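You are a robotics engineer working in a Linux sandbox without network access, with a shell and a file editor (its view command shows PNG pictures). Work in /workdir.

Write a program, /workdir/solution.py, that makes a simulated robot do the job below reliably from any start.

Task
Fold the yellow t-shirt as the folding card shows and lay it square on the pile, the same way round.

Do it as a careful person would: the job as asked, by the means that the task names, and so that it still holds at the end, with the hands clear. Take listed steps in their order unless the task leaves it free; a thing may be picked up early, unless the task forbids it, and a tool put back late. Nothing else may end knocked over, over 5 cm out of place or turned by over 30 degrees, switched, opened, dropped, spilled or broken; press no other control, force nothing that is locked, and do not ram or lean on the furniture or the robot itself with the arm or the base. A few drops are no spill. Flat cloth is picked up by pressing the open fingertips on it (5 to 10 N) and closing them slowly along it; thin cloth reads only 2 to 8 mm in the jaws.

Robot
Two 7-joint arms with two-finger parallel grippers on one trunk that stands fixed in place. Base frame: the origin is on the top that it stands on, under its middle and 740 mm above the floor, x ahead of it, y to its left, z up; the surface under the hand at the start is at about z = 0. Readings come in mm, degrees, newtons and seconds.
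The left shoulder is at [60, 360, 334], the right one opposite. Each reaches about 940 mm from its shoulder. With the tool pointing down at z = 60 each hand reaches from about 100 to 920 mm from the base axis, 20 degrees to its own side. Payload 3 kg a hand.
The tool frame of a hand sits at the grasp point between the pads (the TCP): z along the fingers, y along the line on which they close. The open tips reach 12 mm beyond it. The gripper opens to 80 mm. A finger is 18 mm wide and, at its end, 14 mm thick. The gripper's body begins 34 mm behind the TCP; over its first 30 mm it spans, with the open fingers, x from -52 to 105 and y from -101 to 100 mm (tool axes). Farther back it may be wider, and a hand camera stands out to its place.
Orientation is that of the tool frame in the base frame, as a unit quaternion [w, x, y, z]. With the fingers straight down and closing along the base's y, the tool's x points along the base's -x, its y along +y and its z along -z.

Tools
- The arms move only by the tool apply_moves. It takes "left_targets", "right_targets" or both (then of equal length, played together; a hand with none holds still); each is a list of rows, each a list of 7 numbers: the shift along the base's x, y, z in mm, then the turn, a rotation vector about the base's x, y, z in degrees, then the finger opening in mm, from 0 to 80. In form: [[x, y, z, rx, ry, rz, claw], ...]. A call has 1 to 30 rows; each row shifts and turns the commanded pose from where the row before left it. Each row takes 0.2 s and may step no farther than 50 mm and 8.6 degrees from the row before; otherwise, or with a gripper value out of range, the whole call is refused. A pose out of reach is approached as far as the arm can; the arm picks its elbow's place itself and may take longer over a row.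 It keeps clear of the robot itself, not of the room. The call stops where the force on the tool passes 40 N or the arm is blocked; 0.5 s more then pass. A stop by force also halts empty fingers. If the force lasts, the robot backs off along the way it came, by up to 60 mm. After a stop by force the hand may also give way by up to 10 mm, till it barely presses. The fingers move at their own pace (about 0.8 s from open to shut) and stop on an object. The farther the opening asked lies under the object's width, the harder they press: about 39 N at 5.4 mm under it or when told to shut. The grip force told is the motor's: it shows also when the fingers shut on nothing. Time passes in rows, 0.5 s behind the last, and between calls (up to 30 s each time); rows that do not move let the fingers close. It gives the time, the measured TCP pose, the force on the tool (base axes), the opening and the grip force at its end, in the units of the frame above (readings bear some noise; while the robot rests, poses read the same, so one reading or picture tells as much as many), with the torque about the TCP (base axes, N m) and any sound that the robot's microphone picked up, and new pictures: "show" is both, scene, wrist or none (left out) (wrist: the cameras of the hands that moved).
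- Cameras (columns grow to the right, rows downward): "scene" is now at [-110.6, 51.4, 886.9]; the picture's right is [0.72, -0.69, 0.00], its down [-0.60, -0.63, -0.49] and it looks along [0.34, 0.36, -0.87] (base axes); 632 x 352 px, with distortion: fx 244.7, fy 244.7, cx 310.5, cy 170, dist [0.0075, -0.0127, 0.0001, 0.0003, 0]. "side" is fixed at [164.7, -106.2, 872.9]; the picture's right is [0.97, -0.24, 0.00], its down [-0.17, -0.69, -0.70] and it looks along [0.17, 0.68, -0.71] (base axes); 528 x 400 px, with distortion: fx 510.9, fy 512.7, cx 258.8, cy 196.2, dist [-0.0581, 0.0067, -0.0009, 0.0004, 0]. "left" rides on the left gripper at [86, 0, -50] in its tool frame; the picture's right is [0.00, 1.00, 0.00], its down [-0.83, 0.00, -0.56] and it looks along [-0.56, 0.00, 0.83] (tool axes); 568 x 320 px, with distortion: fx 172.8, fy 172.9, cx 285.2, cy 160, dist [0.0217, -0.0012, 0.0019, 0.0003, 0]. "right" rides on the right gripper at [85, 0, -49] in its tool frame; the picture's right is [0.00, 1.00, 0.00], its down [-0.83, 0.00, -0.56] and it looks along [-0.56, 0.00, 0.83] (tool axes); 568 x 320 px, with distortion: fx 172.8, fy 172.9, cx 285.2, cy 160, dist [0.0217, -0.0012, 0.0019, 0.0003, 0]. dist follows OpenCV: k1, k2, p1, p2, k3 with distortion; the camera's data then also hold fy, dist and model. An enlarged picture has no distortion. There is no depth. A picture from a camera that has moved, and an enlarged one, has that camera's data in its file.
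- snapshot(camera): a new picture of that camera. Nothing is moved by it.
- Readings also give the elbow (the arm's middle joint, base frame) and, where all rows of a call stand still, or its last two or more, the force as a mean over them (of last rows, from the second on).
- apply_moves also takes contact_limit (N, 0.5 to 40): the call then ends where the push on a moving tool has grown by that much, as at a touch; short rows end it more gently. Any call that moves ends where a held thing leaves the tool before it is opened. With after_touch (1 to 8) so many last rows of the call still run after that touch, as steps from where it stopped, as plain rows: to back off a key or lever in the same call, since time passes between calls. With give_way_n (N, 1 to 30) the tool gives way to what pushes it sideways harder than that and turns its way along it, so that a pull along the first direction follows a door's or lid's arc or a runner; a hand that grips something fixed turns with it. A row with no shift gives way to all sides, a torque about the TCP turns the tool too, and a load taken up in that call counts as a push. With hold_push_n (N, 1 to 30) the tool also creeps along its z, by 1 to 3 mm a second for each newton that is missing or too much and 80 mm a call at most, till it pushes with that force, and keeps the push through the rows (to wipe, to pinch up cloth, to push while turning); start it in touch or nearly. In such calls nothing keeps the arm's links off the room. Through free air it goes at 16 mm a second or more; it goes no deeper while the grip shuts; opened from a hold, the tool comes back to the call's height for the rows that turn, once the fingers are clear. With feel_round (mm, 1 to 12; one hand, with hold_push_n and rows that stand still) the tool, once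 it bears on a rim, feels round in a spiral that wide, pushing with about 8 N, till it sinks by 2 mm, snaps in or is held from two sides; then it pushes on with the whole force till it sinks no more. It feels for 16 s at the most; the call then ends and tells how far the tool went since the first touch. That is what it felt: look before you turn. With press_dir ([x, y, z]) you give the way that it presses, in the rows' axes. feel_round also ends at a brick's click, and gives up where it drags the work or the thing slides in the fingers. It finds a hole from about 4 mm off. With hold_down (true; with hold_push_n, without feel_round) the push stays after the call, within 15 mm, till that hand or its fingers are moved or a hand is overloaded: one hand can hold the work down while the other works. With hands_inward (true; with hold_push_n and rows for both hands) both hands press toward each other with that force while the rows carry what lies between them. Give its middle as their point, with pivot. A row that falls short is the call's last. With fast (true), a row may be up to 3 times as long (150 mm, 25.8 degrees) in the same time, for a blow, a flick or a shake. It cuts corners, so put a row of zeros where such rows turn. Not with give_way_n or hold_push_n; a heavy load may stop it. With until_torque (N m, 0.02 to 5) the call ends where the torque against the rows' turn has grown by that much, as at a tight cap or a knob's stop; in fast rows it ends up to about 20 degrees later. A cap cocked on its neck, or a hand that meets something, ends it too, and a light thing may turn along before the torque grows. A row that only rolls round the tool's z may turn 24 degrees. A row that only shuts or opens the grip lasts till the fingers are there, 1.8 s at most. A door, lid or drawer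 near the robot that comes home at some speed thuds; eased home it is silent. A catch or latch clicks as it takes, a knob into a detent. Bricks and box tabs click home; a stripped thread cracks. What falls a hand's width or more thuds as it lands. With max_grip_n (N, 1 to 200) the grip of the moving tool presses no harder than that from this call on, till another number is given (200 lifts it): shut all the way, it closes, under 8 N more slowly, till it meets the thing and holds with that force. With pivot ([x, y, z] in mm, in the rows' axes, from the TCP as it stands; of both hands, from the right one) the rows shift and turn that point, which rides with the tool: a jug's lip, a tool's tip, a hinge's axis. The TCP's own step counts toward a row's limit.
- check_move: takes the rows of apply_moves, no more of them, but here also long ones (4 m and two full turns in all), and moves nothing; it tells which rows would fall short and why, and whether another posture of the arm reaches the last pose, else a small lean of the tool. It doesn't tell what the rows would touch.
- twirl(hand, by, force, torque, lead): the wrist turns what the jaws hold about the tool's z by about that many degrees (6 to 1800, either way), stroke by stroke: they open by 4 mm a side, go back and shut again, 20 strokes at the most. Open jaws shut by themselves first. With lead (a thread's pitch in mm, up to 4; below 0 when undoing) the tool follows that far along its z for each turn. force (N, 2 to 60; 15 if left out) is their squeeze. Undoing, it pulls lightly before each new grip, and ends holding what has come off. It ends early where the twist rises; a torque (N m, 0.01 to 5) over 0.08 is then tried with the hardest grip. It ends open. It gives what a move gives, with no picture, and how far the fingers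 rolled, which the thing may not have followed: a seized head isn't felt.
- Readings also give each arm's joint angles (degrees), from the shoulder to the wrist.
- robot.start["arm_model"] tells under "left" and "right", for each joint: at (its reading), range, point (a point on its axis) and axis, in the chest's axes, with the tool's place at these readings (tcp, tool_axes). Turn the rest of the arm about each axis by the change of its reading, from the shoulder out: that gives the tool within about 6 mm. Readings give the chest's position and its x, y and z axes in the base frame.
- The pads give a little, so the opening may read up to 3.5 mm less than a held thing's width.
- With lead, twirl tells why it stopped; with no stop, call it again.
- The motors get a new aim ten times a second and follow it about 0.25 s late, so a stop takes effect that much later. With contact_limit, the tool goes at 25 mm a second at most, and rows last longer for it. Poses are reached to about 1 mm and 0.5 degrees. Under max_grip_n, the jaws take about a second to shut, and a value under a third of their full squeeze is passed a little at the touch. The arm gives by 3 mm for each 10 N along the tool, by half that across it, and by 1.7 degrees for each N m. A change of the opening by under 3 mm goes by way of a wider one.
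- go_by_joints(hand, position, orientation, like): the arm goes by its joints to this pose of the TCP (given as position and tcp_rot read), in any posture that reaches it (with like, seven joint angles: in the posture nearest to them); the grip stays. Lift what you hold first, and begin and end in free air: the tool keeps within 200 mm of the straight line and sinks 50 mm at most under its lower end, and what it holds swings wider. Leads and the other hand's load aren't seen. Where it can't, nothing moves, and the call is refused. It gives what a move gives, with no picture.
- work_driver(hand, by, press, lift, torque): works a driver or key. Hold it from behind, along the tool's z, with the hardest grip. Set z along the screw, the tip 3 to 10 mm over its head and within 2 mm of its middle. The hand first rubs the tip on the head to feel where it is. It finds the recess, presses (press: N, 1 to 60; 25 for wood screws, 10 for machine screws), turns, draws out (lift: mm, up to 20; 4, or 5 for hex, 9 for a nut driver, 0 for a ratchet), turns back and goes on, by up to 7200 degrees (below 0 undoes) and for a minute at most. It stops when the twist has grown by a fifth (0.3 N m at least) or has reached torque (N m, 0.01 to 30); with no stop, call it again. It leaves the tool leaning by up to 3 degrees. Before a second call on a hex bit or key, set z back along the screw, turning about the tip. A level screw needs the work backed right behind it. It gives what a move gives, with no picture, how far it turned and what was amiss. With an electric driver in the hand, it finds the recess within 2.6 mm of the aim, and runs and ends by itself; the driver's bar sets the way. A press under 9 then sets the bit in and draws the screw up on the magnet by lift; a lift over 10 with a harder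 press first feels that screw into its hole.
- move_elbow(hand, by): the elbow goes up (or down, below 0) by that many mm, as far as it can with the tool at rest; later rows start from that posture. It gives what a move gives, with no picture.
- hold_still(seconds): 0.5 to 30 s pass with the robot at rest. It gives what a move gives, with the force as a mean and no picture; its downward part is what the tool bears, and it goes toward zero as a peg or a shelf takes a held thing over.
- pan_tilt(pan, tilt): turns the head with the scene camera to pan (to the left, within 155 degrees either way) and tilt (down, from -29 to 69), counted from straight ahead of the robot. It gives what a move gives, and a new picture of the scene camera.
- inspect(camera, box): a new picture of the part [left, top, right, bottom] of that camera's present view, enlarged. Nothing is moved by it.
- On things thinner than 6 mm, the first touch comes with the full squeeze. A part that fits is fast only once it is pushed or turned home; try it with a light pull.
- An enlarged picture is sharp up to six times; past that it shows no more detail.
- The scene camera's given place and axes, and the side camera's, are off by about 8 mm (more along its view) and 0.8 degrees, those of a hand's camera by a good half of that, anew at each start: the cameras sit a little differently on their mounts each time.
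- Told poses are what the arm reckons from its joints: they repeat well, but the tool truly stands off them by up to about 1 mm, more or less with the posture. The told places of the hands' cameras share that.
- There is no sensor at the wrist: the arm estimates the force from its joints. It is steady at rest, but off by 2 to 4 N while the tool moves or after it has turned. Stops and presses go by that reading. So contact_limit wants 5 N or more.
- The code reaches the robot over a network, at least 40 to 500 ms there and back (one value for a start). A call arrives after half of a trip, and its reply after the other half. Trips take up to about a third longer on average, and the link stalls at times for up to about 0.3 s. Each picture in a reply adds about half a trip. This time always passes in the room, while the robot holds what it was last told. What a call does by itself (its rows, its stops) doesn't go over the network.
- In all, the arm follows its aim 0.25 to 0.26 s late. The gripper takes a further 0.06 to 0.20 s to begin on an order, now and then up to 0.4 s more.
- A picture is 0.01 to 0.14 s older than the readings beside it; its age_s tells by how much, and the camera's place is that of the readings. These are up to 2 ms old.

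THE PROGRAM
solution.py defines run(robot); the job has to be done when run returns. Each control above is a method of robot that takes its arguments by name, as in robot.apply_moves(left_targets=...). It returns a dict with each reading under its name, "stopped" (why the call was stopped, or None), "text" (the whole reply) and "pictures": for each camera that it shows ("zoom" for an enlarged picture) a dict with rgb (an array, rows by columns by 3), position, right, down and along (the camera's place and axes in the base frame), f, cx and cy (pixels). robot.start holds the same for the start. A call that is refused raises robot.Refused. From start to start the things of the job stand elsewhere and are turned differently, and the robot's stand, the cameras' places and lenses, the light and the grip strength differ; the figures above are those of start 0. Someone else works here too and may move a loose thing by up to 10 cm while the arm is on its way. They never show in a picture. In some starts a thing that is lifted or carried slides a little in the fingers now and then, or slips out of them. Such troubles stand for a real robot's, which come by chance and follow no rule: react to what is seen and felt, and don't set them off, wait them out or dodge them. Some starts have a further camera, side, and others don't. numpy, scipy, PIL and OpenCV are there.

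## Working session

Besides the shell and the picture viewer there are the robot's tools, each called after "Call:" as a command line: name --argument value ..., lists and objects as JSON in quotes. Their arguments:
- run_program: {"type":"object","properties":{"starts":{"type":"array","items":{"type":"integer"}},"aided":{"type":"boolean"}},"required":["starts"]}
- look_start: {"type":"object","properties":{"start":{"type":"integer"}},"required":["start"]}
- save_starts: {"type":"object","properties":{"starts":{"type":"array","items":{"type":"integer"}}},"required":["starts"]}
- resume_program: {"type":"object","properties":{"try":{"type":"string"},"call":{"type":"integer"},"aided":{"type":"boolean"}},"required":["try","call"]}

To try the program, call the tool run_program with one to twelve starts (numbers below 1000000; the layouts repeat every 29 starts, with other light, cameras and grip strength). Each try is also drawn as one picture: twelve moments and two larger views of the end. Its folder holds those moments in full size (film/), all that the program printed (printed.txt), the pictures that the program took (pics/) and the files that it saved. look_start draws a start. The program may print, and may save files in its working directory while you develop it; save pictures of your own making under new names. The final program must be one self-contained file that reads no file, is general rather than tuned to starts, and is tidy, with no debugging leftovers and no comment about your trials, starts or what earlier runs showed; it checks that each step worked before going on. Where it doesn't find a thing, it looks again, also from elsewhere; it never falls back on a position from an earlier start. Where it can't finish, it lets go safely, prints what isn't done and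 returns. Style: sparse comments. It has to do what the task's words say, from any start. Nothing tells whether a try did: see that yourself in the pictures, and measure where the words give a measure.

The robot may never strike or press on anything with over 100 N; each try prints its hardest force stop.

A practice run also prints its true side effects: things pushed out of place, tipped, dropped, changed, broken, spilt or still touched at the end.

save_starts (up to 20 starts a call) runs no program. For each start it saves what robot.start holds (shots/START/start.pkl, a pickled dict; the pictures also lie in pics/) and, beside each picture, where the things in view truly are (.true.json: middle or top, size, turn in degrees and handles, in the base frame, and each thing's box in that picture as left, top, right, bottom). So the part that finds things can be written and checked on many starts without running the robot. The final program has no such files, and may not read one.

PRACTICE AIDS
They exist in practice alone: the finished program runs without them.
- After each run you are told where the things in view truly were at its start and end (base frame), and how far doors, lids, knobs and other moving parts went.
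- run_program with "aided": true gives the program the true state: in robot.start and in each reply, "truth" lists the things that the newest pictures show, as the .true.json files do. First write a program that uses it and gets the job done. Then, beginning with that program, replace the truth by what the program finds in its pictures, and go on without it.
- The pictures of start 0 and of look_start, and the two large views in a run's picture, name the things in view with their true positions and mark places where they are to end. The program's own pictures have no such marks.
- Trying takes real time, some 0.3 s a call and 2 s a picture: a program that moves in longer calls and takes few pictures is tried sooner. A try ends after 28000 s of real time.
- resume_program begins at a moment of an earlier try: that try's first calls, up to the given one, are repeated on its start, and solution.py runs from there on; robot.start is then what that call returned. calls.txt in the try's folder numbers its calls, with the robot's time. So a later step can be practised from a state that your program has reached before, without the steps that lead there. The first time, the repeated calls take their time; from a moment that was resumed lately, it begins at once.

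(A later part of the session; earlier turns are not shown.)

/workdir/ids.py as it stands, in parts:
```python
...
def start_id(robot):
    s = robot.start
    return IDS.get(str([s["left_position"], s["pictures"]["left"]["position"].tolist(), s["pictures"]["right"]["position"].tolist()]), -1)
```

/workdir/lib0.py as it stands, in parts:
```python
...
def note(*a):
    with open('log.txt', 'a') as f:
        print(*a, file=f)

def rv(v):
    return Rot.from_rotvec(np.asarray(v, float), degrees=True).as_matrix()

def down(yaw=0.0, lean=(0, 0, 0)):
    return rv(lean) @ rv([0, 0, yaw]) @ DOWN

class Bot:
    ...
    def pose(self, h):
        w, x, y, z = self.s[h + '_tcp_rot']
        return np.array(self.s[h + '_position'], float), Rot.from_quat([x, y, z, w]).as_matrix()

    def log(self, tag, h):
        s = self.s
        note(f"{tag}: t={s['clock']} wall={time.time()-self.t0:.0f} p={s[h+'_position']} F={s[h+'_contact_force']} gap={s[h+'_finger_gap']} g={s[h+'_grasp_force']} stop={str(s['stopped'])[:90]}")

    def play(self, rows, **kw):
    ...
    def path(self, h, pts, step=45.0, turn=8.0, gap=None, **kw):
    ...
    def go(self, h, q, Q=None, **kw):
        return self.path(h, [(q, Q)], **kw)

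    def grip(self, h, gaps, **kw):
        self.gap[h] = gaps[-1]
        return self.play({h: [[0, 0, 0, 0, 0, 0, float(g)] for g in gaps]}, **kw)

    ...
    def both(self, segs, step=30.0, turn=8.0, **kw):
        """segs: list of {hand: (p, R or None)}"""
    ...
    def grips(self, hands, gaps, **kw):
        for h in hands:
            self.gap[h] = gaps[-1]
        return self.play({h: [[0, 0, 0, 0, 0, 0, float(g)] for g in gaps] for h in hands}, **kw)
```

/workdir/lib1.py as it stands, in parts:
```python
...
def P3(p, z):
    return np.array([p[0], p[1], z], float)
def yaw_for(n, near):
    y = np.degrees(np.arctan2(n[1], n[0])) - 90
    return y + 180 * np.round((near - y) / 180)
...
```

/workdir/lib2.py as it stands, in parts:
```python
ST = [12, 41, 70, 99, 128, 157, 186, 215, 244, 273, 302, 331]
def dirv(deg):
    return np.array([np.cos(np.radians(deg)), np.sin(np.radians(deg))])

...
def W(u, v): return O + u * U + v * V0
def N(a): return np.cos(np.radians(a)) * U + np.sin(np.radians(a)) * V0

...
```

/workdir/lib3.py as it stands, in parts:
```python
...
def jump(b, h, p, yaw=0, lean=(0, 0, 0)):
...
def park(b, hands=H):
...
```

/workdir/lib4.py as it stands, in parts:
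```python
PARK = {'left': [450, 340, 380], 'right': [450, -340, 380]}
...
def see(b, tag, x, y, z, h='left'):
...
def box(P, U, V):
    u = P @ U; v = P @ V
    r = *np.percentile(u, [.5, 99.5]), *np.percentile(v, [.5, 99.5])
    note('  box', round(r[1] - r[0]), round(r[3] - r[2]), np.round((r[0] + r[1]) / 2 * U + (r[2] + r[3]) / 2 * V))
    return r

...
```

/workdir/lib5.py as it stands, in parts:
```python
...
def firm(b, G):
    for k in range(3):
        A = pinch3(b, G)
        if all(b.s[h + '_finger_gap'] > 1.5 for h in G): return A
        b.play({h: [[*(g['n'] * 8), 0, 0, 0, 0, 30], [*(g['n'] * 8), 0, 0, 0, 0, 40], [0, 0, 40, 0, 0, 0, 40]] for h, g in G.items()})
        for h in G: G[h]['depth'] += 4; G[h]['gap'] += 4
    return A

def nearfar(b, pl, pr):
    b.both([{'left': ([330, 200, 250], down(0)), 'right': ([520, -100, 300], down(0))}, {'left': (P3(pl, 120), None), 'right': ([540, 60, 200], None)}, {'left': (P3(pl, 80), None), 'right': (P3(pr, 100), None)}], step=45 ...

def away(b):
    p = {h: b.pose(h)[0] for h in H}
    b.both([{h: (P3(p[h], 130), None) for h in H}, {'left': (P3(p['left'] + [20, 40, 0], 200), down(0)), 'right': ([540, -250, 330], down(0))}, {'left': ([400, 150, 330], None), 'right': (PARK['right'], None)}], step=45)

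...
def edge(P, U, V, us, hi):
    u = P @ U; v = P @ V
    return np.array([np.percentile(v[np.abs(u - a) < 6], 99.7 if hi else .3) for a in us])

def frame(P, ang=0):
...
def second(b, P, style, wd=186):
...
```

View /workdir/pics/s.png

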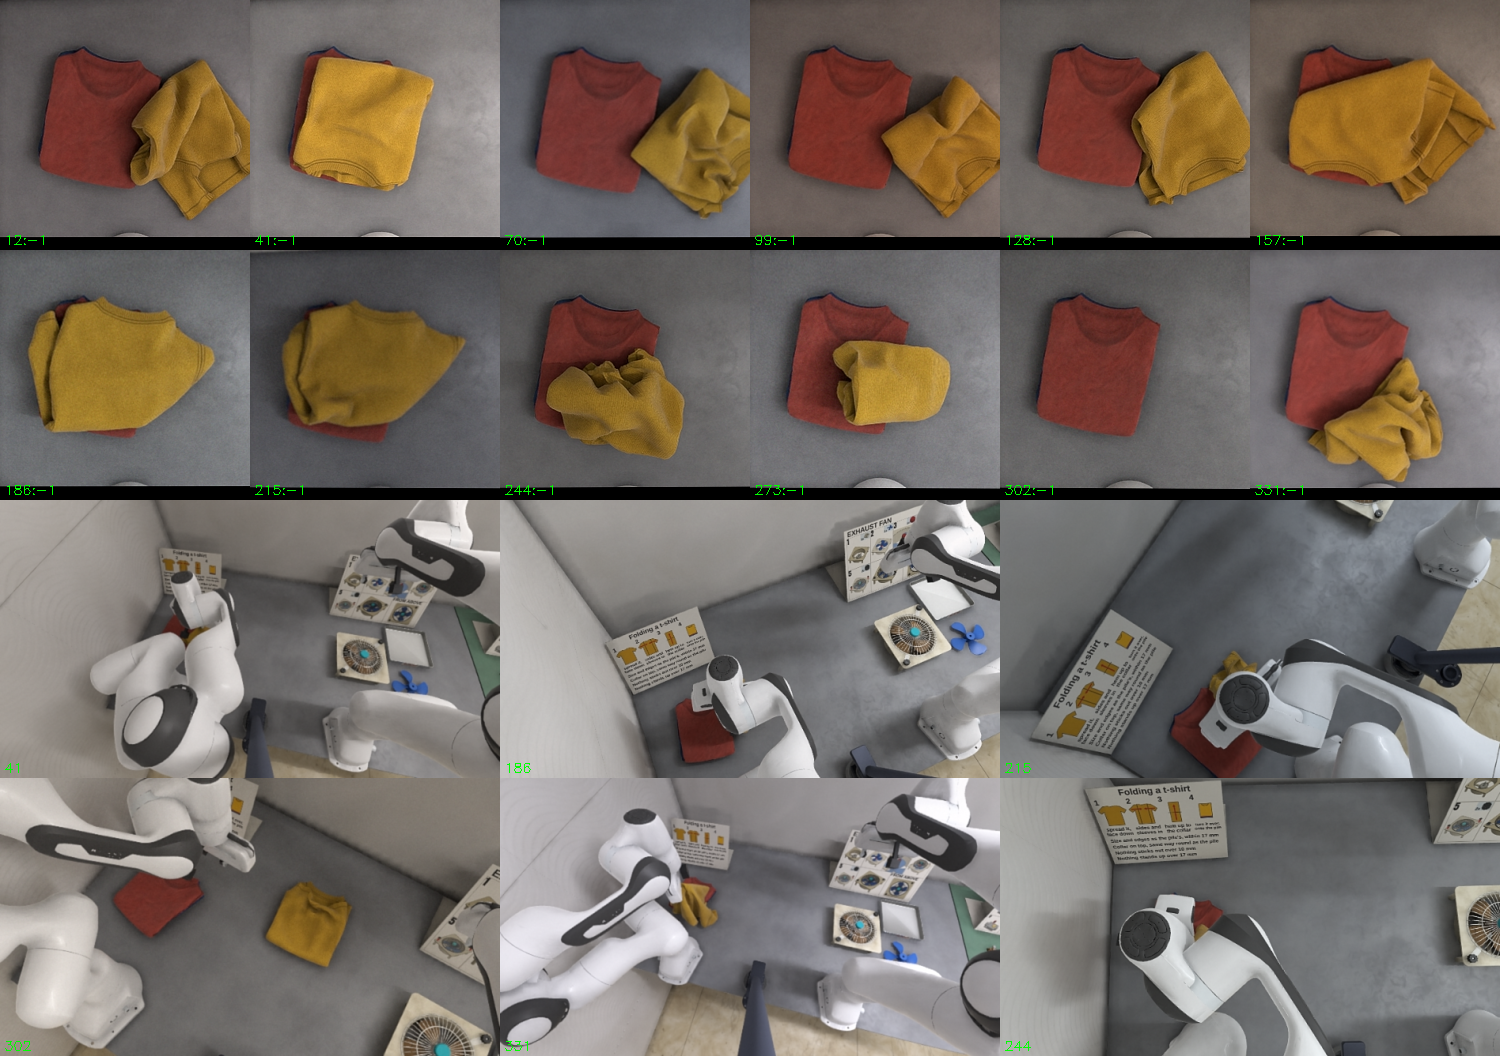

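```bash
cd /workdir; cat >> lib5.py <<'EOF'

def flip7(b, lane, x0, c):
    e, n, dep = {'tip': (W(343, 250), V0, 36), 'mid': (W(372, 207), N(45), 34)}[c.get('at', 'tip')]
    nearfar(b, W(18, 150), e - V0 * 20)
    G = {'left': dict(e=W(18, 166), n=V0, yaw=yaw_for(V0, 0), depth=34, gap=38), 'right': dict(e=e, n=n, yaw=yaw_for(n, 0), depth=dep, gap=dep + 4)}
    A = firm(b, G)
    yw = {h: G[h]['yaw'] - 4.1 for h in H}
    v = {h: (A[h] - O) @ V0 for h in H}; u = {h: (A[h] - O) @ U for h in H}
    d = v['right'] - v['left']; du = u['right'] - u['left']; L = np.hypot(d, du) - 1
    th = c['th']; xs = x0 + du
    def P(s, z, l, t):
        dz = d * (1 - t)
        return {'left': ([xs - np.sqrt(L ** 2 - dz ** 2), lane - s, z - dz], down(yw['left'], [l, 0, 0])), 'right': ([xs, lane - s, z], down(yw['right'], [l, 0, 0]))}
    U2 = dirv(th); D2 = dirv(th - 90); piv = np.array([xs, lane - 105])
    def Q(sl, zl, sr, zr):
        dx = min(du, np.sqrt(L ** 2 - (sl - sr) ** 2 - (zl - zr) ** 2))
        return {'left': (P3(piv + D2 * (sl - 105) - U2 * du, zl), down(yw['left'] + th)), 'right': (P3(piv + D2 * (sr - 105) - U2 * (du - dx), zr), down(yw['right'] + th))}
    t = c['tilt']; tl = c['lift']; top = c['top']; s0 = c['s0']; sh = 214 - v['right']
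    b.both([P(lane - 170, 115, 0, tl * .5), P(lane - 130, 260, 10, tl), P(s0 + 70, top - 50, 25, tl), P(s0, top, 30, (t + tl) / 2)], step=35)
    segs = [P(s, z, 30 * min(1, z / 400), t) for s, z in [(s0 + 50, top - 15), (-80, 335 - sh), (105, 175 - sh)]]
    if c.get('whip'):
        b.both([P(s0 + 130, top - 5, 25, t), P(-20, 290, 20, t)], step=c['whip'], turn=20, fast=True); segs = segs[2:]
    segs += [Q(105, 57, 105, 165 - sh), Q(80, 48, 45 + sh / 2, 105 - sh / 2), Q(50, 26, -28 + sh, 32)]
    b.both(segs, step=c.get('step', 25))
    b.grips(H, [50, 50])
    b.both([{h: (b.pose(h)[0] + [0, 5, 70], None) for h in H}])

def halve(b, P, shift=150):
    ang, U, V, u0, v0 = frame(P); us = u0 + np.array([100., 200, 300])
    vm = np.mean(edge(P, U, V, us, 1) + edge(P, U, V, us, 0)) / 2
    ut = {h: edge(P, V, U, [vm + S[h] * 74], 1)[0] for h in H}
    b.both([{'left': ([520, 190, 200], down(-60)), 'right': ([520, -190, 200], down(60))}], step=45)
    A = firm(b, {h: dict(e=ut[h] * U + (vm + S[h] * 76) * V, n=U, yaw=yaw_for(U, -90 * S[h]), depth=36, gap=44) for h in H})
    R0 = {h: b.pose(h)[1] for h in A}; ax = np.array([U[1], -U[0], 0]); um = np.mean([A[h] @ U for h in H])
    pts = [(um - u0, 60, 0), (265 + shift, 200, 0), (215 + shift, 200, 8), (140 + shift, 145, 20), (80 + shift, 98, 30), (34 + shift, 62, 30)]
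    b.both([{h: (P3(A[h] + U * (u0 + s - um), z), rv(ax * l) @ R0[h]) for h in A} for s, z, l in pts], step=22)
    b.grips(H, [70, 70])
    b.both([{h: (b.pose(h)[0] + [*(-U * 20), 50], None) for h in A}], step=25)
    b.both([{'left': ([450, 180, 280], down(-45)), 'right': ([450, -220, 280], down(45))}, {'left': ([480, 100, 350], down(0)), 'right': (PARK['right'], down(0))}], step=45)

def rect(P, near):
    import cv2
    a = cv2.minAreaRect(P.astype(np.float32))[2]; ang = near + (a - near + 45) % 90 - 45; U = dirv(ang); V = dirv(ang + 90)
    note('  ang', round(ang))
    return ang, U, V, box(P, U, V)
EOF
cat > e17.py <<'EOF'

def run(robot):
    b = Bot(robot)
    i = ST.index(start_id(robot)); lane = -30
    c = [dict(lift=.5, tilt=.5, top=430), dict(lift=.8, tilt=.5, top=430), dict(lift=1, tilt=.5, top=430), dict(lift=.8, tilt=.7, top=430),
         dict(lift=.8, tilt=.5, top=460), dict(lift=1, tilt=.5, top=460), dict(lift=.8, tilt=.5, top=480), dict(lift=.8, tilt=.5, top=430, whip=100),
         dict(lift=.8, tilt=.5, top=460, whip=140), dict(lift=.5, tilt=.3, top=400, at='mid'), dict(lift=.8, tilt=.5, top=425, at='mid'), dict(lift=.8, tilt=.5, top=445, step=45)][i]
    note(*c.values()); c['th'] = 14 * c['tilt']; c['s0'] = -270
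    park(b)
    flip7(b, lane, 235, c)
    away(b)
    t, P = see(b, 'flipped', 500, 0, 3)
    t, P = second(b, P, dict(l=(30, 40, 45, 55), dep=[34, 28][i % 2]), 182)
    halve(b, P)
    t, P = see(b, 'halved', 560, 0, 20); note('top', t['top_z'])
    ang, U, V, (u0, u1, v0, v1) = rect(P, 0); m = (u0 + u1) / 2 * U + (v0 + v1) / 2 * V
    pc = np.array([342., 416]); D = dirv(78); F = dirv(-12)
    sp = [(75, 45), (100, 45), (100, 75), 5][i % 4]
    if sp == 5:
        jump(b, 'left', P3(m, 200), ang - 180)
        f = [3, 6, 10][i // 4]
        b.go('left', P3(m, 42))
        b.grip('left', [80] * 8, hold_push_n=f); b.log('  pressed', 'left')
        b.play({'left': [[0, 0, 0, 0, 0, 7.5, 80]] * 24}, hold_push_n=f)
    else:
        e = (u0 + u1) / 2 * U + v0 * V
        jump(b, 'left', P3(e, 200), ang - 180)
        A = firm(b, {'left': dict(e=e, n=-V, yaw=ang - 180, depth=55, gap=65, lean=8, z=34)})['left']
        R, z = sp; c0 = A + V * (R - 20)
        b.path('left', [(P3(c0 + dirv(ang - 90 + a) * R, z), down(ang - 180 + min(180, a))) for a in range(0, 181, 15)], step=15)
        p = b.pose('left')[0]
        b.path('left', [(P3(p[:2] + V * 50, z), None), (P3(p[:2] + V * 70, 32), None)], step=15)
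        b.r.inspect(camera='left', box=[100, 0, 468, 320])
        b.play({'left': [[*(V * 10), 0, 0, 0, 0, g] for g in (25, 50, 70)]}); b.gap['left'] = 70
    b.go('left', b.pose('left')[0] + [0, 0, 80])
    t, P = see(b, 'spun', 560, 40, 20); note('top', t['top_z'])
    ang, U, V, (u0, u1, v0, v1) = rect(P, 0)
    e = (u0 + u1) / 2 * U + v1 * V
    b.go('left', P3(e, 120), down(ang))
    A = firm(b, {'left': dict(e=e, n=V, yaw=ang, depth=55, gap=65, lean=[8, 0, 4][i % 3], z=34)})['left']
    L = [150, 120, 135][i // 4]; end = pc + D * 72
    b.path('left', [(P3(A + V * 10, 80), None), (P3(pc - D * 150, L), down(-12)), (P3(pc - D * 60, L), down(-12))], step=20)
    b.path('left', [(P3(end - D * 35, L * .5 + 45), None), (P3(end, 80), None)], step=15)
    b.r.inspect(camera='left', box=[100, 0, 468, 320])
    b.grip('left', [80, 80])
    b.go('left', b.pose('left')[0] + [0, 0, 70])
    t, P = see(b, 'placed', 440, 400, 60); note('top', t['top_z'])
    ang, U, V, (u0, u1, v0, v1) = rect(P, -12); m = (u0 + u1) / 2 * U + (v0 + v1) / 2 * V
    push = [3, 6, 10][i % 3]
    b.path('left', [(P3(m, 160), down(-12)), (P3(m, 85), None)])
    b.grip('left', [80] * 12, hold_push_n=push); b.log('  pressed', 'left')
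    b.play({'left': [[4, 0, 0, 0, 0, 2, 80]] * 5 + [[0] * 6 + [80]]}, hold_push_n=push)
    b.go('left', b.pose('left')[0] + [0, 0, 70])
    t, P = see(b, 'nudged', 440, 400, 60); rect(P, -12); note('top', t['top_z'])
EOF
cat lib0.py ids.py lib1.py lib2.py lib3.py lib4.py lib5.py e17.py > solution.py; python -c "import ast;ast.parse(open('solution.py').read())"
```

```text
(no output)
```

Call:
run_program --starts '[12,41,70,99,128,157,186,215,244,273,302,331]' --aided true

```text
start 12: the program ran to its end; ended at 133 s after 73 calls; force stops 0; side effects: none; picture: runs/023_start12/film.png
truly, at the start (base frame, mm): yellow t-shirt middle [436.0, 0.0, 2.0], its own corners (two of the hem, then the upper outer ends) [[193.0, 150.0, 2.0], [217.0, -182.0, 2.0], [568.0, -243.0, 3.0], [533.0, 260.0, 3.0]], the middle of its top edge [639.0, 15.0, 2.0], 100% lying open; folding card middle [642.0, 457.0, 107.0], turned -88.0 degrees; leaflet middle [689.0, -500.0, 133.0], turned -90.0 degrees; small wire guard middle [350.0, -410.0, 77.0], turned -90.0 degrees; folded red t-shirt middle [342.0, 416.0, 31.0], turned -102.0 degrees; black thumb nut middle [436.0, -496.0, 70.0], turned -90.0 degrees; spinner nut middle [350.0, -410.0, 61.0], turned -90.0 degrees; folded blue t-shirt middle [351.0, 415.0, 10.0], turned -105.0 degrees; cracked propeller middle [350.0, -410.0, 40.0], turned -70.0 degrees; exhaust fan middle [350.0, -410.0, 37.0], turned -90.0 degrees; black thumb nut middle [264.0, -324.0, 70.0], turned -90.0 degrees
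truly, at the end (base frame, mm): yellow t-shirt middle [312.0, 315.0, 45.0], its own corners (two of the hem, then the upper outer ends) [[419.0, 328.0, 43.0], [417.0, 274.0, 15.0], [323.0, 315.0, 22.0], [323.0, 284.0, 15.0]], the middle of its top edge [370.0, 260.0, 28.0], 18% lying open; small wire guard middle [350.0, -410.0, 77.0], turned -90.0 degrees; spinner nut middle [350.0, -410.0, 61.0], turned -90.0 degrees; black thumb nut middle [436.0, -496.0, 70.0], turned -90.0 degrees; black thumb nut middle [264.0, -324.0, 70.0], turned -90.0 degrees; cracked propeller middle [350.0, -410.0, 40.0], turned -70.0 degrees; exhaust fan middle [350.0, -410.0, 37.0], turned -90.0 degrees; folded red t-shirt middle [342.0, 416.0, 31.0], turned -102.0 degrees; folding card middle [642.0, 457.0, 107.0], turned -88.0 degrees; folded blue t-shirt middle [351.0, 415.0, 10.0], turned -105.0 degrees; leaflet middle [689.0, -500.0, 133.0], turned -90.0 degrees

start 41: the program ran to its end; ended at 144 s after 74 calls; force stops 0; side effects: none; picture: runs/023_start41/film.png
truly, at the start (base frame, mm): yellow t-shirt middle [436.0, 0.0, 2.0], its own corners (two of the hem, then the upper outer ends) [[193.0, 150.0, 2.0], [217.0, -182.0, 2.0], [568.0, -243.0, 3.0], [533.0, 260.0, 3.0]], the middle of its top edge [639.0, 15.0, 2.0], 100% lying open; leaflet middle [689.0, -500.0, 133.0], turned -90.0 degrees; folding card middle [642.0, 457.0, 107.0], turned -88.0 degrees; black thumb nut middle [436.0, -496.0, 70.0], turned -90.0 degrees; small wire guard middle [350.0, -410.0, 77.0], turned -90.0 degrees; folded red t-shirt middle [342.0, 416.0, 31.0], turned -102.0 degrees; cracked propeller middle [350.0, -410.0, 40.0], turned -70.0 degrees;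 exhaust fan middle [350.0, -410.0, 37.0], turned -90.0 degrees; folded blue t-shirt middle [351.0, 415.0, 10.0], turned -105.0 degrees; black thumb nut middle [264.0, -324.0, 70.0], turned -90.0 degrees
truly, at the end (base frame, mm): yellow t-shirt middle [334.0, 426.0, 58.0], its own corners (two of the hem, then the upper outer ends) [[451.0, 436.0, 54.0], [420.0, 317.0, 53.0], [248.0, 372.0, 56.0], [374.0, 443.0, 47.0]], the middle of its top edge [411.0, 415.0, 47.0], 27% lying open; small wire guard middle [350.0, -410.0, 77.0], turned -90.0 degrees; black thumb nut middle [436.0, -496.0, 70.0], turned -90.0 degrees; black thumb nut middle [264.0, -324.0, 70.0], turned -90.0 degrees; cracked propeller middle [350.0, -410.0, 40.0], turned -70.0 degrees; exhaust fan middle [350.0, -410.0, 37.0], turned -90.0 degrees; folded red t-shirt middle [342.0, 416.0, 31.0], turned -102.0 degrees; folding card middle [642.0, 457.0, 107.0], turned -88.0 degrees; folded blue t-shirt middle [351.0, 415.0, 10.0], turned -105.0 degrees; leaflet middle [689.0, -500.0, 133.0], turned -90.0 degrees

start 70: the program ran to its end; ended at 156 s after 74 calls; force stops 0; side effects: none; picture: runs/023_start70/film.png
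truly, at the start (base frame, mm): yellow t-shirt middle [436.0, 1.0, 2.0], its own corners (two of the hem, then the upper outer ends) [[193.0, 150.0, 2.0], [217.0, -182.0, 2.0], [568.0, -243.0, 3.0], [533.0, 260.0, 3.0]], the middle of its top edge [639.0, 15.0, 2.0], 100% lying open; folding card middle [642.0, 457.0, 107.0], turned -88.0 degrees; small wire guard middle [350.0, -410.0, 77.0], turned -90.0 degrees; leaflet middle [689.0, -500.0, 133.0], turned -90.0 degrees; black thumb nut middle [436.0, -496.0, 70.0], turned -90.0 degrees; cracked propeller middle [350.0, -410.0, 40.0], turned -70.0 degrees; exhaust fan middle [350.0, -410.0, 37.0], turned -90.0 degrees; black thumb nut middle [264.0, -324.0, 70.0], turned -90.0 degrees; folded red t-shirt middle [341.0, 416.0, 31.0], turned -102.0 degrees; folded blue t-shirt middle [351.0, 415.0, 10.0], turned -105.0 degrees
truly, at the end (base frame, mm): yellow t-shirt middle [331.0, 408.0, 58.0], its own corners (two of the hem, then the upper outer ends) [[441.0, 447.0, 51.0], [425.0, 289.0, 44.0], [258.0, 318.0, 73.0], [366.0, 484.0, 52.0]], the middle of its top edge [407.0, 423.0, 61.0], 26% lying open; small wire guard middle [350.0, -410.0, 77.0], turned -90.0 degrees; black thumb nut middle [436.0, -496.0, 70.0], turned -90.0 degrees; black thumb nut middle [264.0, -324.0, 70.0], turned -90.0 degrees; cracked propeller middle [350.0, -410.0, 40.0], turned -70.0 degrees; exhaust fan middle [350.0, -410.0, 37.0], turned -90.0 degrees; folded red t-shirt middle [341.0, 416.0, 31.0], turned -102.0 degrees; folding card middle [642.0, 457.0, 107.0], turned -88.0 degrees; folded blue t-shirt middle [351.0, 415.0, 10.0], turned -105.0 degrees; leaflet middle [689.0, -500.0, 133.0], turned -90.0 degrees

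start 99: the program ran to its end; ended at 142 s after 70 calls; force stops 0; side effects: none; picture: runs/023_start99/film.png
truly, at the start (base frame, mm): yellow t-shirt middle [436.0, 0.0, 2.0], its own corners (two of the hem, then the upper outer ends) [[193.0, 150.0, 2.0], [217.0, -182.0, 2.0], [568.0, -243.0, 3.0], [533.0, 260.0, 3.0]], the middle of its top edge [639.0, 15.0, 2.0], 100% lying open; folding card middle [642.0, 457.0, 107.0], turned -88.0 degrees; leaflet middle [689.0, -500.0, 133.0], turned -90.0 degrees; small wire guard middle [350.0, -410.0, 77.0], turned -90.0 degrees; black thumb nut middle [436.0, -496.0, 70.0], turned -90.0 degrees; cracked propeller middle [350.0, -410.0, 40.0], turned -70.0 degrees; exhaust fan middle [350.0, -410.0, 37.0], turned -90.0 degrees; black thumb nut middle [264.0, -324.0, 70.0], turned -90.0 degrees; folded red t-shirt middle [342.0, 416.0, 31.0], turned -102.0 degrees; folded blue t-shirt middle [351.0, 415.0, 10.0], turned -105.0 degrees
truly, at the end (base frame, mm): yellow t-shirt middle [327.0, 441.0, 58.0], its own corners (two of the hem, then the upper outer ends) [[440.0, 454.0, 43.0], [418.0, 326.0, 62.0], [258.0, 390.0, 64.0], [356.0, 512.0, 61.0]], the middle of its top edge [409.0, 414.0, 57.0], 26% lying open; small wire guard middle [350.0, -410.0, 77.0], turned -90.0 degrees; black thumb nut middle [436.0, -496.0, 70.0], turned -90.0 degrees; black thumb nut middle [264.0, -324.0, 70.0], turned -90.0 degrees; cracked propeller middle [350.0, -410.0, 40.0], turned -70.0 degrees; exhaust fan middle [350.0, -410.0, 37.0], turned -90.0 degrees; folded red t-shirt middle [342.0, 418.0, 31.0], turned -103.0 degrees; folding card middle [642.0, 457.0, 107.0], turned -88.0 degrees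; folded blue t-shirt middle [351.0, 415.0, 10.0], turned -105.0 degrees; leaflet middle [689.0, -500.0, 133.0], turned -90.0 degrees

start 128: the program ran to its end; ended at 165 s after 75 calls; force stops 0; side effects: none; picture: runs/023_start128/film.png
truly, at the start (base frame, mm): yellow t-shirt middle [436.0, 0.0, 2.0], its own corners (two of the hem, then the upper outer ends) [[193.0, 150.0, 2.0], [217.0, -182.0, 2.0], [568.0, -243.0, 3.0], [533.0, 260.0, 3.0]], the middle of its top edge [639.0, 15.0, 2.0], 100% lying open; leaflet middle [689.0, -500.0, 133.0], turned -90.0 degrees; folding card middle [642.0, 457.0, 107.0], turned -88.0 degrees; black thumb nut middle [436.0, -496.0, 70.0], turned -90.0 degrees; small wire guard middle [350.0, -410.0, 77.0], turned -90.0 degrees; spinner nut middle [350.0, -410.0, 61.0], turned -90.0 degrees; cracked propeller middle [350.0, -410.0, 40.0], turned -70.0 degrees; exhaust fan middle [350.0, -410.0, 37.0], turned -90.0 degrees; folded red t-shirt middle [342.0, 416.0, 31.0], turned -102.0 degrees; folded blue t-shirt middle [351.0, 415.0, 10.0], turned -105.0 degrees; black thumb nut middle [264.0, -324.0, 70.0], turned -90.0 degrees
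truly, at the end (base frame, mm): yellow t-shirt middle [329.0, 432.0, 57.0], its own corners (two of the hem, then the upper outer ends) [[436.0, 434.0, 48.0], [428.0, 324.0, 58.0], [285.0, 365.0, 53.0], [336.0, 475.0, 46.0]], the middle of its top edge [409.0, 417.0, 55.0], 28% lying open; small wire guard middle [350.0, -410.0, 77.0], turned -90.0 degrees; spinner nut middle [350.0, -410.0, 61.0], turned -90.0 degrees; black thumb nut middle [436.0, -496.0, 70.0], turned -90.0 degrees; black thumb nut middle [264.0, -324.0, 70.0], turned -90.0 degrees; cracked propeller middle [350.0, -410.0, 40.0], turned -70.0 degrees; exhaust fan middle [350.0, -410.0, 37.0], turned -90.0 degrees; folded red t-shirt middle [342.0, 416.0, 31.0], turned -102.0 degrees; folding card middle [642.0, 457.0, 107.0], turned -88.0 degrees; folded blue t-shirt middle [351.0, 415.0, 10.0], turned -105.0 degrees; leaflet middle [689.0, -500.0, 133.0], turned -90.0 degrees

start 157: the program ran to its end; ended at 139 s after 74 calls; force stops 0; side effects: none; picture: runs/023_start157/film.png
truly, at the start (base frame, mm): yellow t-shirt middle [436.0, 0.0, 2.0], its own corners (two of the hem, then the upper outer ends) [[193.0, 150.0, 2.0], [217.0, -182.0, 2.0], [568.0, -243.0, 3.0], [533.0, 260.0, 3.0]], the middle of its top edge [639.0, 15.0, 2.0], 100% lying open; leaflet middle [689.0, -500.0, 133.0], turned -90.0 degrees; folding card middle [642.0, 457.0, 107.0], turned -88.0 degrees; folded red t-shirt middle [342.0, 416.0, 31.0], turned -102.0 degrees; folded blue t-shirt middle [351.0, 415.0, 10.0], turned -105.0 degrees; small wire guard middle [350.0, -410.0, 77.0], turned -90.0 degrees; cracked propeller middle [350.0, -410.0, 40.0], turned -70.0 degrees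; exhaust fan middle [350.0, -410.0, 37.0], turned -90.0 degrees; black thumb nut middle [264.0, -324.0, 70.0], turned -90.0 degrees
truly, at the end (base frame, mm): yellow t-shirt middle [363.0, 399.0, 48.0], its own corners (two of the hem, then the upper outer ends) [[418.0, 243.0, 17.0], [307.0, 242.0, 9.0], [309.0, 350.0, 51.0], [398.0, 486.0, 53.0]], the middle of its top edge [418.0, 406.0, 51.0], 34% lying open; small wire guard middle [350.0, -410.0, 77.0], turned -90.0 degrees; black thumb nut middle [436.0, -496.0, 70.0], turned -90.0 degrees; black thumb nut middle [264.0, -324.0, 70.0], turned -90.0 degrees; cracked propeller middle [350.0, -410.0, 40.0], turned -70.0 degrees; exhaust fan middle [350.0, -410.0, 37.0], turned -90.0 degrees; folded red t-shirt middle [342.0, 416.0, 31.0], turned -102.0 degrees; folding card middle [642.0, 457.0, 107.0], turned -88.0 degrees; folded blue t-shirt middle [351.0, 415.0, 10.0], turned -105.0 degrees; leaflet middle [689.0, -500.0, 133.0], turned -90.0 degrees

start 186: the program ran to its end; ended at 145 s after 74 calls; force stops 0; side effects: none; picture: runs/023_start186/film.png
truly, at the start (base frame, mm): yellow t-shirt middle [436.0, 0.0, 2.0], its own corners (two of the hem, then the upper outer ends) [[193.0, 150.0, 2.0], [217.0, -182.0, 2.0], [568.0, -243.0, 3.0], [533.0, 260.0, 3.0]], the middle of its top edge [639.0, 15.0, 2.0], 100% lying open; folding card middle [642.0, 457.0, 107.0], turned -88.0 degrees; small wire guard middle [350.0, -410.0, 77.0], turned -90.0 degrees; black thumb nut middle [264.0, -324.0, 70.0], turned -90.0 degrees; cracked propeller middle [350.0, -410.0, 40.0], turned -70.0 degrees; black thumb nut middle [436.0, -496.0, 70.0], turned -90.0 degrees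; exhaust fan middle [350.0, -410.0, 37.0], turned -90.0 degrees; folded red t-shirt middle [342.0, 416.0, 31.0], turned -102.0 degrees; folded blue t-shirt middle [351.0, 415.0, 10.0], turned -105.0 degrees; leaflet middle [689.0, -500.0, 133.0], turned -90.0 degrees
truly, at the end (base frame, mm): yellow t-shirt middle [338.0, 435.0, 59.0], its own corners (two of the hem, then the upper outer ends) [[451.0, 456.0, 45.0], [435.0, 333.0, 55.0], [290.0, 358.0, 65.0], [363.0, 498.0, 67.0]], the middle of its top edge [422.0, 423.0, 59.0], 27% lying open; small wire guard middle [350.0, -410.0, 77.0], turned -90.0 degrees; black thumb nut middle [436.0, -496.0, 70.0], turned -90.0 degrees; black thumb nut middle [264.0, -324.0, 70.0], turned -90.0 degrees; cracked propeller middle [350.0, -410.0, 40.0], turned -70.0 degrees; exhaust fan middle [350.0, -410.0, 37.0], turned -90.0 degrees; folded red t-shirt middle [342.0, 416.0, 31.0], turned -102.0 degrees; folding card middle [642.0, 457.0, 107.0], turned -88.0 degrees; folded blue t-shirt middle [351.0, 415.0, 10.0], turned -105.0 degrees; leaflet middle [689.0, -500.0, 133.0], turned -90.0 degrees

start 215: the program ran to its end; ended at 137 s after 69 calls; force stops 0; side effects: none; picture: runs/023_start215/film.png
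truly, at the start (base frame, mm): yellow t-shirt middle [436.0, 1.0, 2.0], its own corners (two of the hem, then the upper outer ends) [[193.0, 150.0, 2.0], [217.0, -182.0, 2.0], [568.0, -243.0, 3.0], [533.0, 260.0, 3.0]], the middle of its top edge [639.0, 15.0, 2.0], 100% lying open; folding card middle [642.0, 457.0, 107.0], turned -88.0 degrees; small wire guard middle [350.0, -410.0, 77.0], turned -90.0 degrees; black thumb nut middle [436.0, -496.0, 70.0], turned -90.0 degrees; leaflet middle [689.0, -500.0, 133.0], turned -90.0 degrees; cracked propeller middle [350.0, -410.0, 40.0], turned -70.0 degrees; exhaust fan middle [350.0, -410.0, 37.0], turned -90.0 degrees; black thumb nut middle [264.0, -324.0, 70.0], turned -90.0 degrees; folded red t-shirt middle [341.0, 416.0, 31.0], turned -102.0 degrees; folded blue t-shirt middle [351.0, 415.0, 10.0], turned -105.0 degrees
truly, at the end (base frame, mm): yellow t-shirt middle [343.0, 418.0, 53.0], its own corners (two of the hem, then the upper outer ends) [[443.0, 402.0, 50.0], [425.0, 329.0, 53.0], [364.0, 394.0, 47.0], [384.0, 402.0, 47.0]], the middle of its top edge [441.0, 416.0, 54.0], 30% lying open; small wire guard middle [350.0, -410.0, 77.0], turned -90.0 degrees; black thumb nut middle [436.0, -496.0, 70.0], turned -90.0 degrees; black thumb nut middle [264.0, -324.0, 70.0], turned -90.0 degrees; cracked propeller middle [350.0, -410.0, 40.0], turned -70.0 degrees; exhaust fan middle [350.0, -410.0, 37.0], turned -90.0 degrees; folded red t-shirt middle [341.0, 416.0, 31.0], turned -102.0 degrees; folding card middle [642.0, 457.0, 107.0], turned -88.0 degrees; folded blue t-shirt middle [351.0, 415.0, 10.0], turned -105.0 degrees; leaflet middle [689.0, -500.0, 133.0], turned -90.0 degrees

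start 244: the program ran to its end; ended at 145 s after 75 calls; force stops 0; side effects: none; picture: runs/023_start244/film.png
truly, at the start (base frame, mm): yellow t-shirt middle [436.0, 0.0, 2.0], its own corners (two of the hem, then the upper outer ends) [[193.0, 150.0, 2.0], [217.0, -182.0, 2.0], [568.0, -243.0, 3.0], [533.0, 260.0, 3.0]], the middle of its top edge [639.0, 15.0, 2.0], 100% lying open; folding card middle [642.0, 457.0, 107.0], turned -88.0 degrees; small wire guard middle [350.0, -410.0, 77.0], turned -90.0 degrees; spinner nut middle [350.0, -410.0, 61.0], turned -90.0 degrees; black thumb nut middle [264.0, -324.0, 70.0], turned -90.0 degrees; folded red t-shirt middle [342.0, 416.0, 31.0], turned -102.0 degrees; cracked propeller middle [350.0, -410.0, 40.0], turned -70.0 degrees; exhaust fan middle [350.0, -410.0, 37.0], turned -90.0 degrees; black thumb nut middle [436.0, -496.0, 70.0], turned -90.0 degrees; folded blue t-shirt middle [351.0, 415.0, 10.0], turned -105.0 degrees; leaflet middle [689.0, -500.0, 133.0], turned -90.0 degrees
truly, at the end (base frame, mm): yellow t-shirt middle [369.0, 391.0, 49.0], its own corners (two of the hem, then the upper outer ends) [[418.0, 251.0, 15.0], [341.0, 235.0, 13.0], [358.0, 343.0, 46.0], [354.0, 415.0, 47.0]], the middle of its top edge [418.0, 376.0, 52.0], 31% lying open; small wire guard middle [350.0, -410.0, 77.0], turned -90.0 degrees; spinner nut middle [350.0, -410.0, 61.0], turned -90.0 degrees; black thumb nut middle [436.0, -496.0, 70.0], turned -90.0 degrees; black thumb nut middle [264.0, -324.0, 70.0], turned -90.0 degrees; cracked propeller middle [350.0, -410.0, 40.0], turned -70.0 degrees; exhaust fan middle [350.0, -410.0, 37.0], turned -90.0 degrees;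 folded red t-shirt middle [342.0, 416.0, 31.0], turned -102.0 degrees; folding card middle [642.0, 457.0, 107.0], turned -88.0 degrees; folded blue t-shirt middle [351.0, 415.0, 10.0], turned -105.0 degrees; leaflet middle [689.0, -500.0, 133.0], turned -90.0 degrees

start 273: the program ran to its end; ended at 151 s after 74 calls; force stops 0; side effects: none; picture: runs/023_start273/film.png
truly, at the start (base frame, mm): yellow t-shirt middle [436.0, 0.0, 2.0], its own corners (two of the hem, then the upper outer ends) [[193.0, 150.0, 2.0], [217.0, -182.0, 2.0], [568.0, -243.0, 3.0], [533.0, 260.0, 3.0]], the middle of its top edge [639.0, 15.0, 2.0], 100% lying open; small wire guard middle [350.0, -410.0, 77.0], turned -90.0 degrees; folding card middle [642.0, 457.0, 107.0], turned -88.0 degrees; black thumb nut middle [436.0, -496.0, 70.0], turned -90.0 degrees; leaflet middle [689.0, -500.0, 133.0], turned -90.0 degrees; cracked propeller middle [350.0, -410.0, 40.0], turned -70.0 degrees; exhaust fan middle [350.0, -410.0, 37.0], turned -90.0 degrees; black thumb nut middle [264.0, -324.0, 70.0], turned -90.0 degrees; folded red t-shirt middle [342.0, 416.0, 31.0], turned -102.0 degrees; folded blue t-shirt middle [351.0, 415.0, 10.0], turned -105.0 degrees
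truly, at the end (base frame, mm): yellow t-shirt middle [333.0, 437.0, 58.0], its own corners (two of the hem, then the upper outer ends) [[429.0, 449.0, 43.0], [455.0, 416.0, 69.0], [301.0, 363.0, 57.0], [315.0, 406.0, 68.0]], the middle of its top edge [407.0, 439.0, 60.0], 24% lying open; small wire guard middle [350.0, -410.0, 77.0], turned -90.0 degrees; black thumb nut middle [436.0, -496.0, 70.0], turned -90.0 degrees; black thumb nut middle [264.0, -324.0, 70.0], turned -90.0 degrees; cracked propeller middle [350.0, -410.0, 40.0], turned -70.0 degrees; exhaust fan middle [350.0, -410.0, 37.0], turned -90.0 degrees; folded red t-shirt middle [342.0, 416.0, 31.0], turned -102.0 degrees; folding card middle [642.0, 457.0, 107.0], turned -88.0 degrees; folded blue t-shirt middle [351.0, 415.0, 10.0], turned -105.0 degrees; leaflet middle [689.0, -500.0, 133.0], turned -90.0 degrees

start 302: the program ran to its end; ended at 150 s after 73 calls; force stops 0; side effects: none; picture: runs/023_start302/film.png
truly, at the start (base frame, mm): yellow t-shirt middle [436.0, 0.0, 2.0], its own corners (two of the hem, then the upper outer ends) [[193.0, 150.0, 2.0], [217.0, -182.0, 2.0], [568.0, -243.0, 3.0], [533.0, 260.0, 3.0]], the middle of its top edge [639.0, 15.0, 2.0], 100% lying open; leaflet middle [689.0, -500.0, 133.0], turned -90.0 degrees; black thumb nut middle [436.0, -496.0, 70.0], turned -90.0 degrees; small wire guard middle [350.0, -410.0, 77.0], turned -90.0 degrees; folding card middle [642.0, 457.0, 107.0], turned -88.0 degrees; cracked propeller middle [350.0, -410.0, 40.0], turned -70.0 degrees; exhaust fan middle [350.0, -410.0, 37.0], turned -90.0 degrees; black thumb nut middle [264.0, -324.0, 70.0], turned -90.0 degrees; folded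 red t-shirt middle [342.0, 416.0, 31.0], turned -102.0 degrees; folded blue t-shirt middle [351.0, 415.0, 10.0], turned -105.0 degrees; scrap tray middle [472.0, -650.0, 13.0], turned -90.0 degrees
truly, at the end (base frame, mm): yellow t-shirt middle [302.0, 282.0, 27.0], its own corners (two of the hem, then the upper outer ends) [[360.0, 165.0, 5.0], [293.0, 157.0, 12.0], [333.0, 275.0, 25.0], [292.0, 276.0, 9.0]], the middle of its top edge [391.0, 233.0, 3.0], 24% lying open; small wire guard middle [350.0, -410.0, 77.0], turned -90.0 degrees; black thumb nut middle [436.0, -496.0, 70.0], turned -90.0 degrees; black thumb nut middle [264.0, -324.0, 70.0], turned -90.0 degrees; cracked propeller middle [350.0, -410.0, 40.0], turned -70.0 degrees; exhaust fan middle [350.0, -410.0, 37.0], turned -90.0 degrees; folded red t-shirt middle [342.0, 416.0, 31.0], turned -102.0 degrees; folding card middle [642.0, 457.0, 107.0], turned -88.0 degrees; folded blue t-shirt middle [351.0, 415.0, 10.0], turned -105.0 degrees; leaflet middle [689.0, -500.0, 133.0], turned -90.0 degrees

start 331: the program ran to its end; ended at 149 s after 68 calls; force stops 0; side effects: none; picture: runs/023_start331/film.png
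truly, at the start (base frame, mm): yellow t-shirt middle [436.0, 0.0, 2.0], its own corners (two of the hem, then the upper outer ends) [[193.0, 150.0, 2.0], [217.0, -182.0, 2.0], [568.0, -243.0, 3.0], [533.0, 260.0, 3.0]], the middle of its top edge [639.0, 15.0, 2.0], 100% lying open; leaflet middle [689.0, -500.0, 133.0], turned -90.0 degrees; folding card middle [642.0, 457.0, 107.0], turned -88.0 degrees; black thumb nut middle [436.0, -496.0, 70.0], turned -90.0 degrees; small wire guard middle [350.0, -410.0, 77.0], turned -90.0 degrees; cracked propeller middle [350.0, -410.0, 40.0], turned -70.0 degrees; exhaust fan middle [350.0, -410.0, 37.0], turned -90.0 degrees; folded red t-shirt middle [342.0, 416.0, 31.0], turned -102.0 degrees; folded blue t-shirt middle [351.0, 415.0, 10.0], turned -105.0 degrees; black thumb nut middle [264.0, -324.0, 70.0], turned -90.0 degrees
truly, at the end (base frame, mm): yellow t-shirt middle [340.0, 434.0, 53.0], its own corners (two of the hem, then the upper outer ends) [[470.0, 469.0, 52.0], [451.0, 364.0, 52.0], [277.0, 350.0, 57.0], [365.0, 420.0, 50.0]], the middle of its top edge [427.0, 424.0, 47.0], 30% lying open; small wire guard middle [350.0, -410.0, 77.0], turned -90.0 degrees; black thumb nut middle [436.0, -496.0, 70.0], turned -90.0 degrees; black thumb nut middle [264.0, -324.0, 70.0], turned -90.0 degrees; cracked propeller middle [350.0, -410.0, 40.0], turned -70.0 degrees; exhaust fan middle [350.0, -410.0, 37.0], turned -90.0 degrees; folded red t-shirt middle [342.0, 420.0, 31.0], turned -101.0 degrees; folding card middle [642.0, 457.0, 107.0], turned -88.0 degrees; folded blue t-shirt middle [351.0, 415.0, 10.0], turned -105.0 degrees; leaflet middle [689.0, -500.0, 133.0], turned -90.0 degrees
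```

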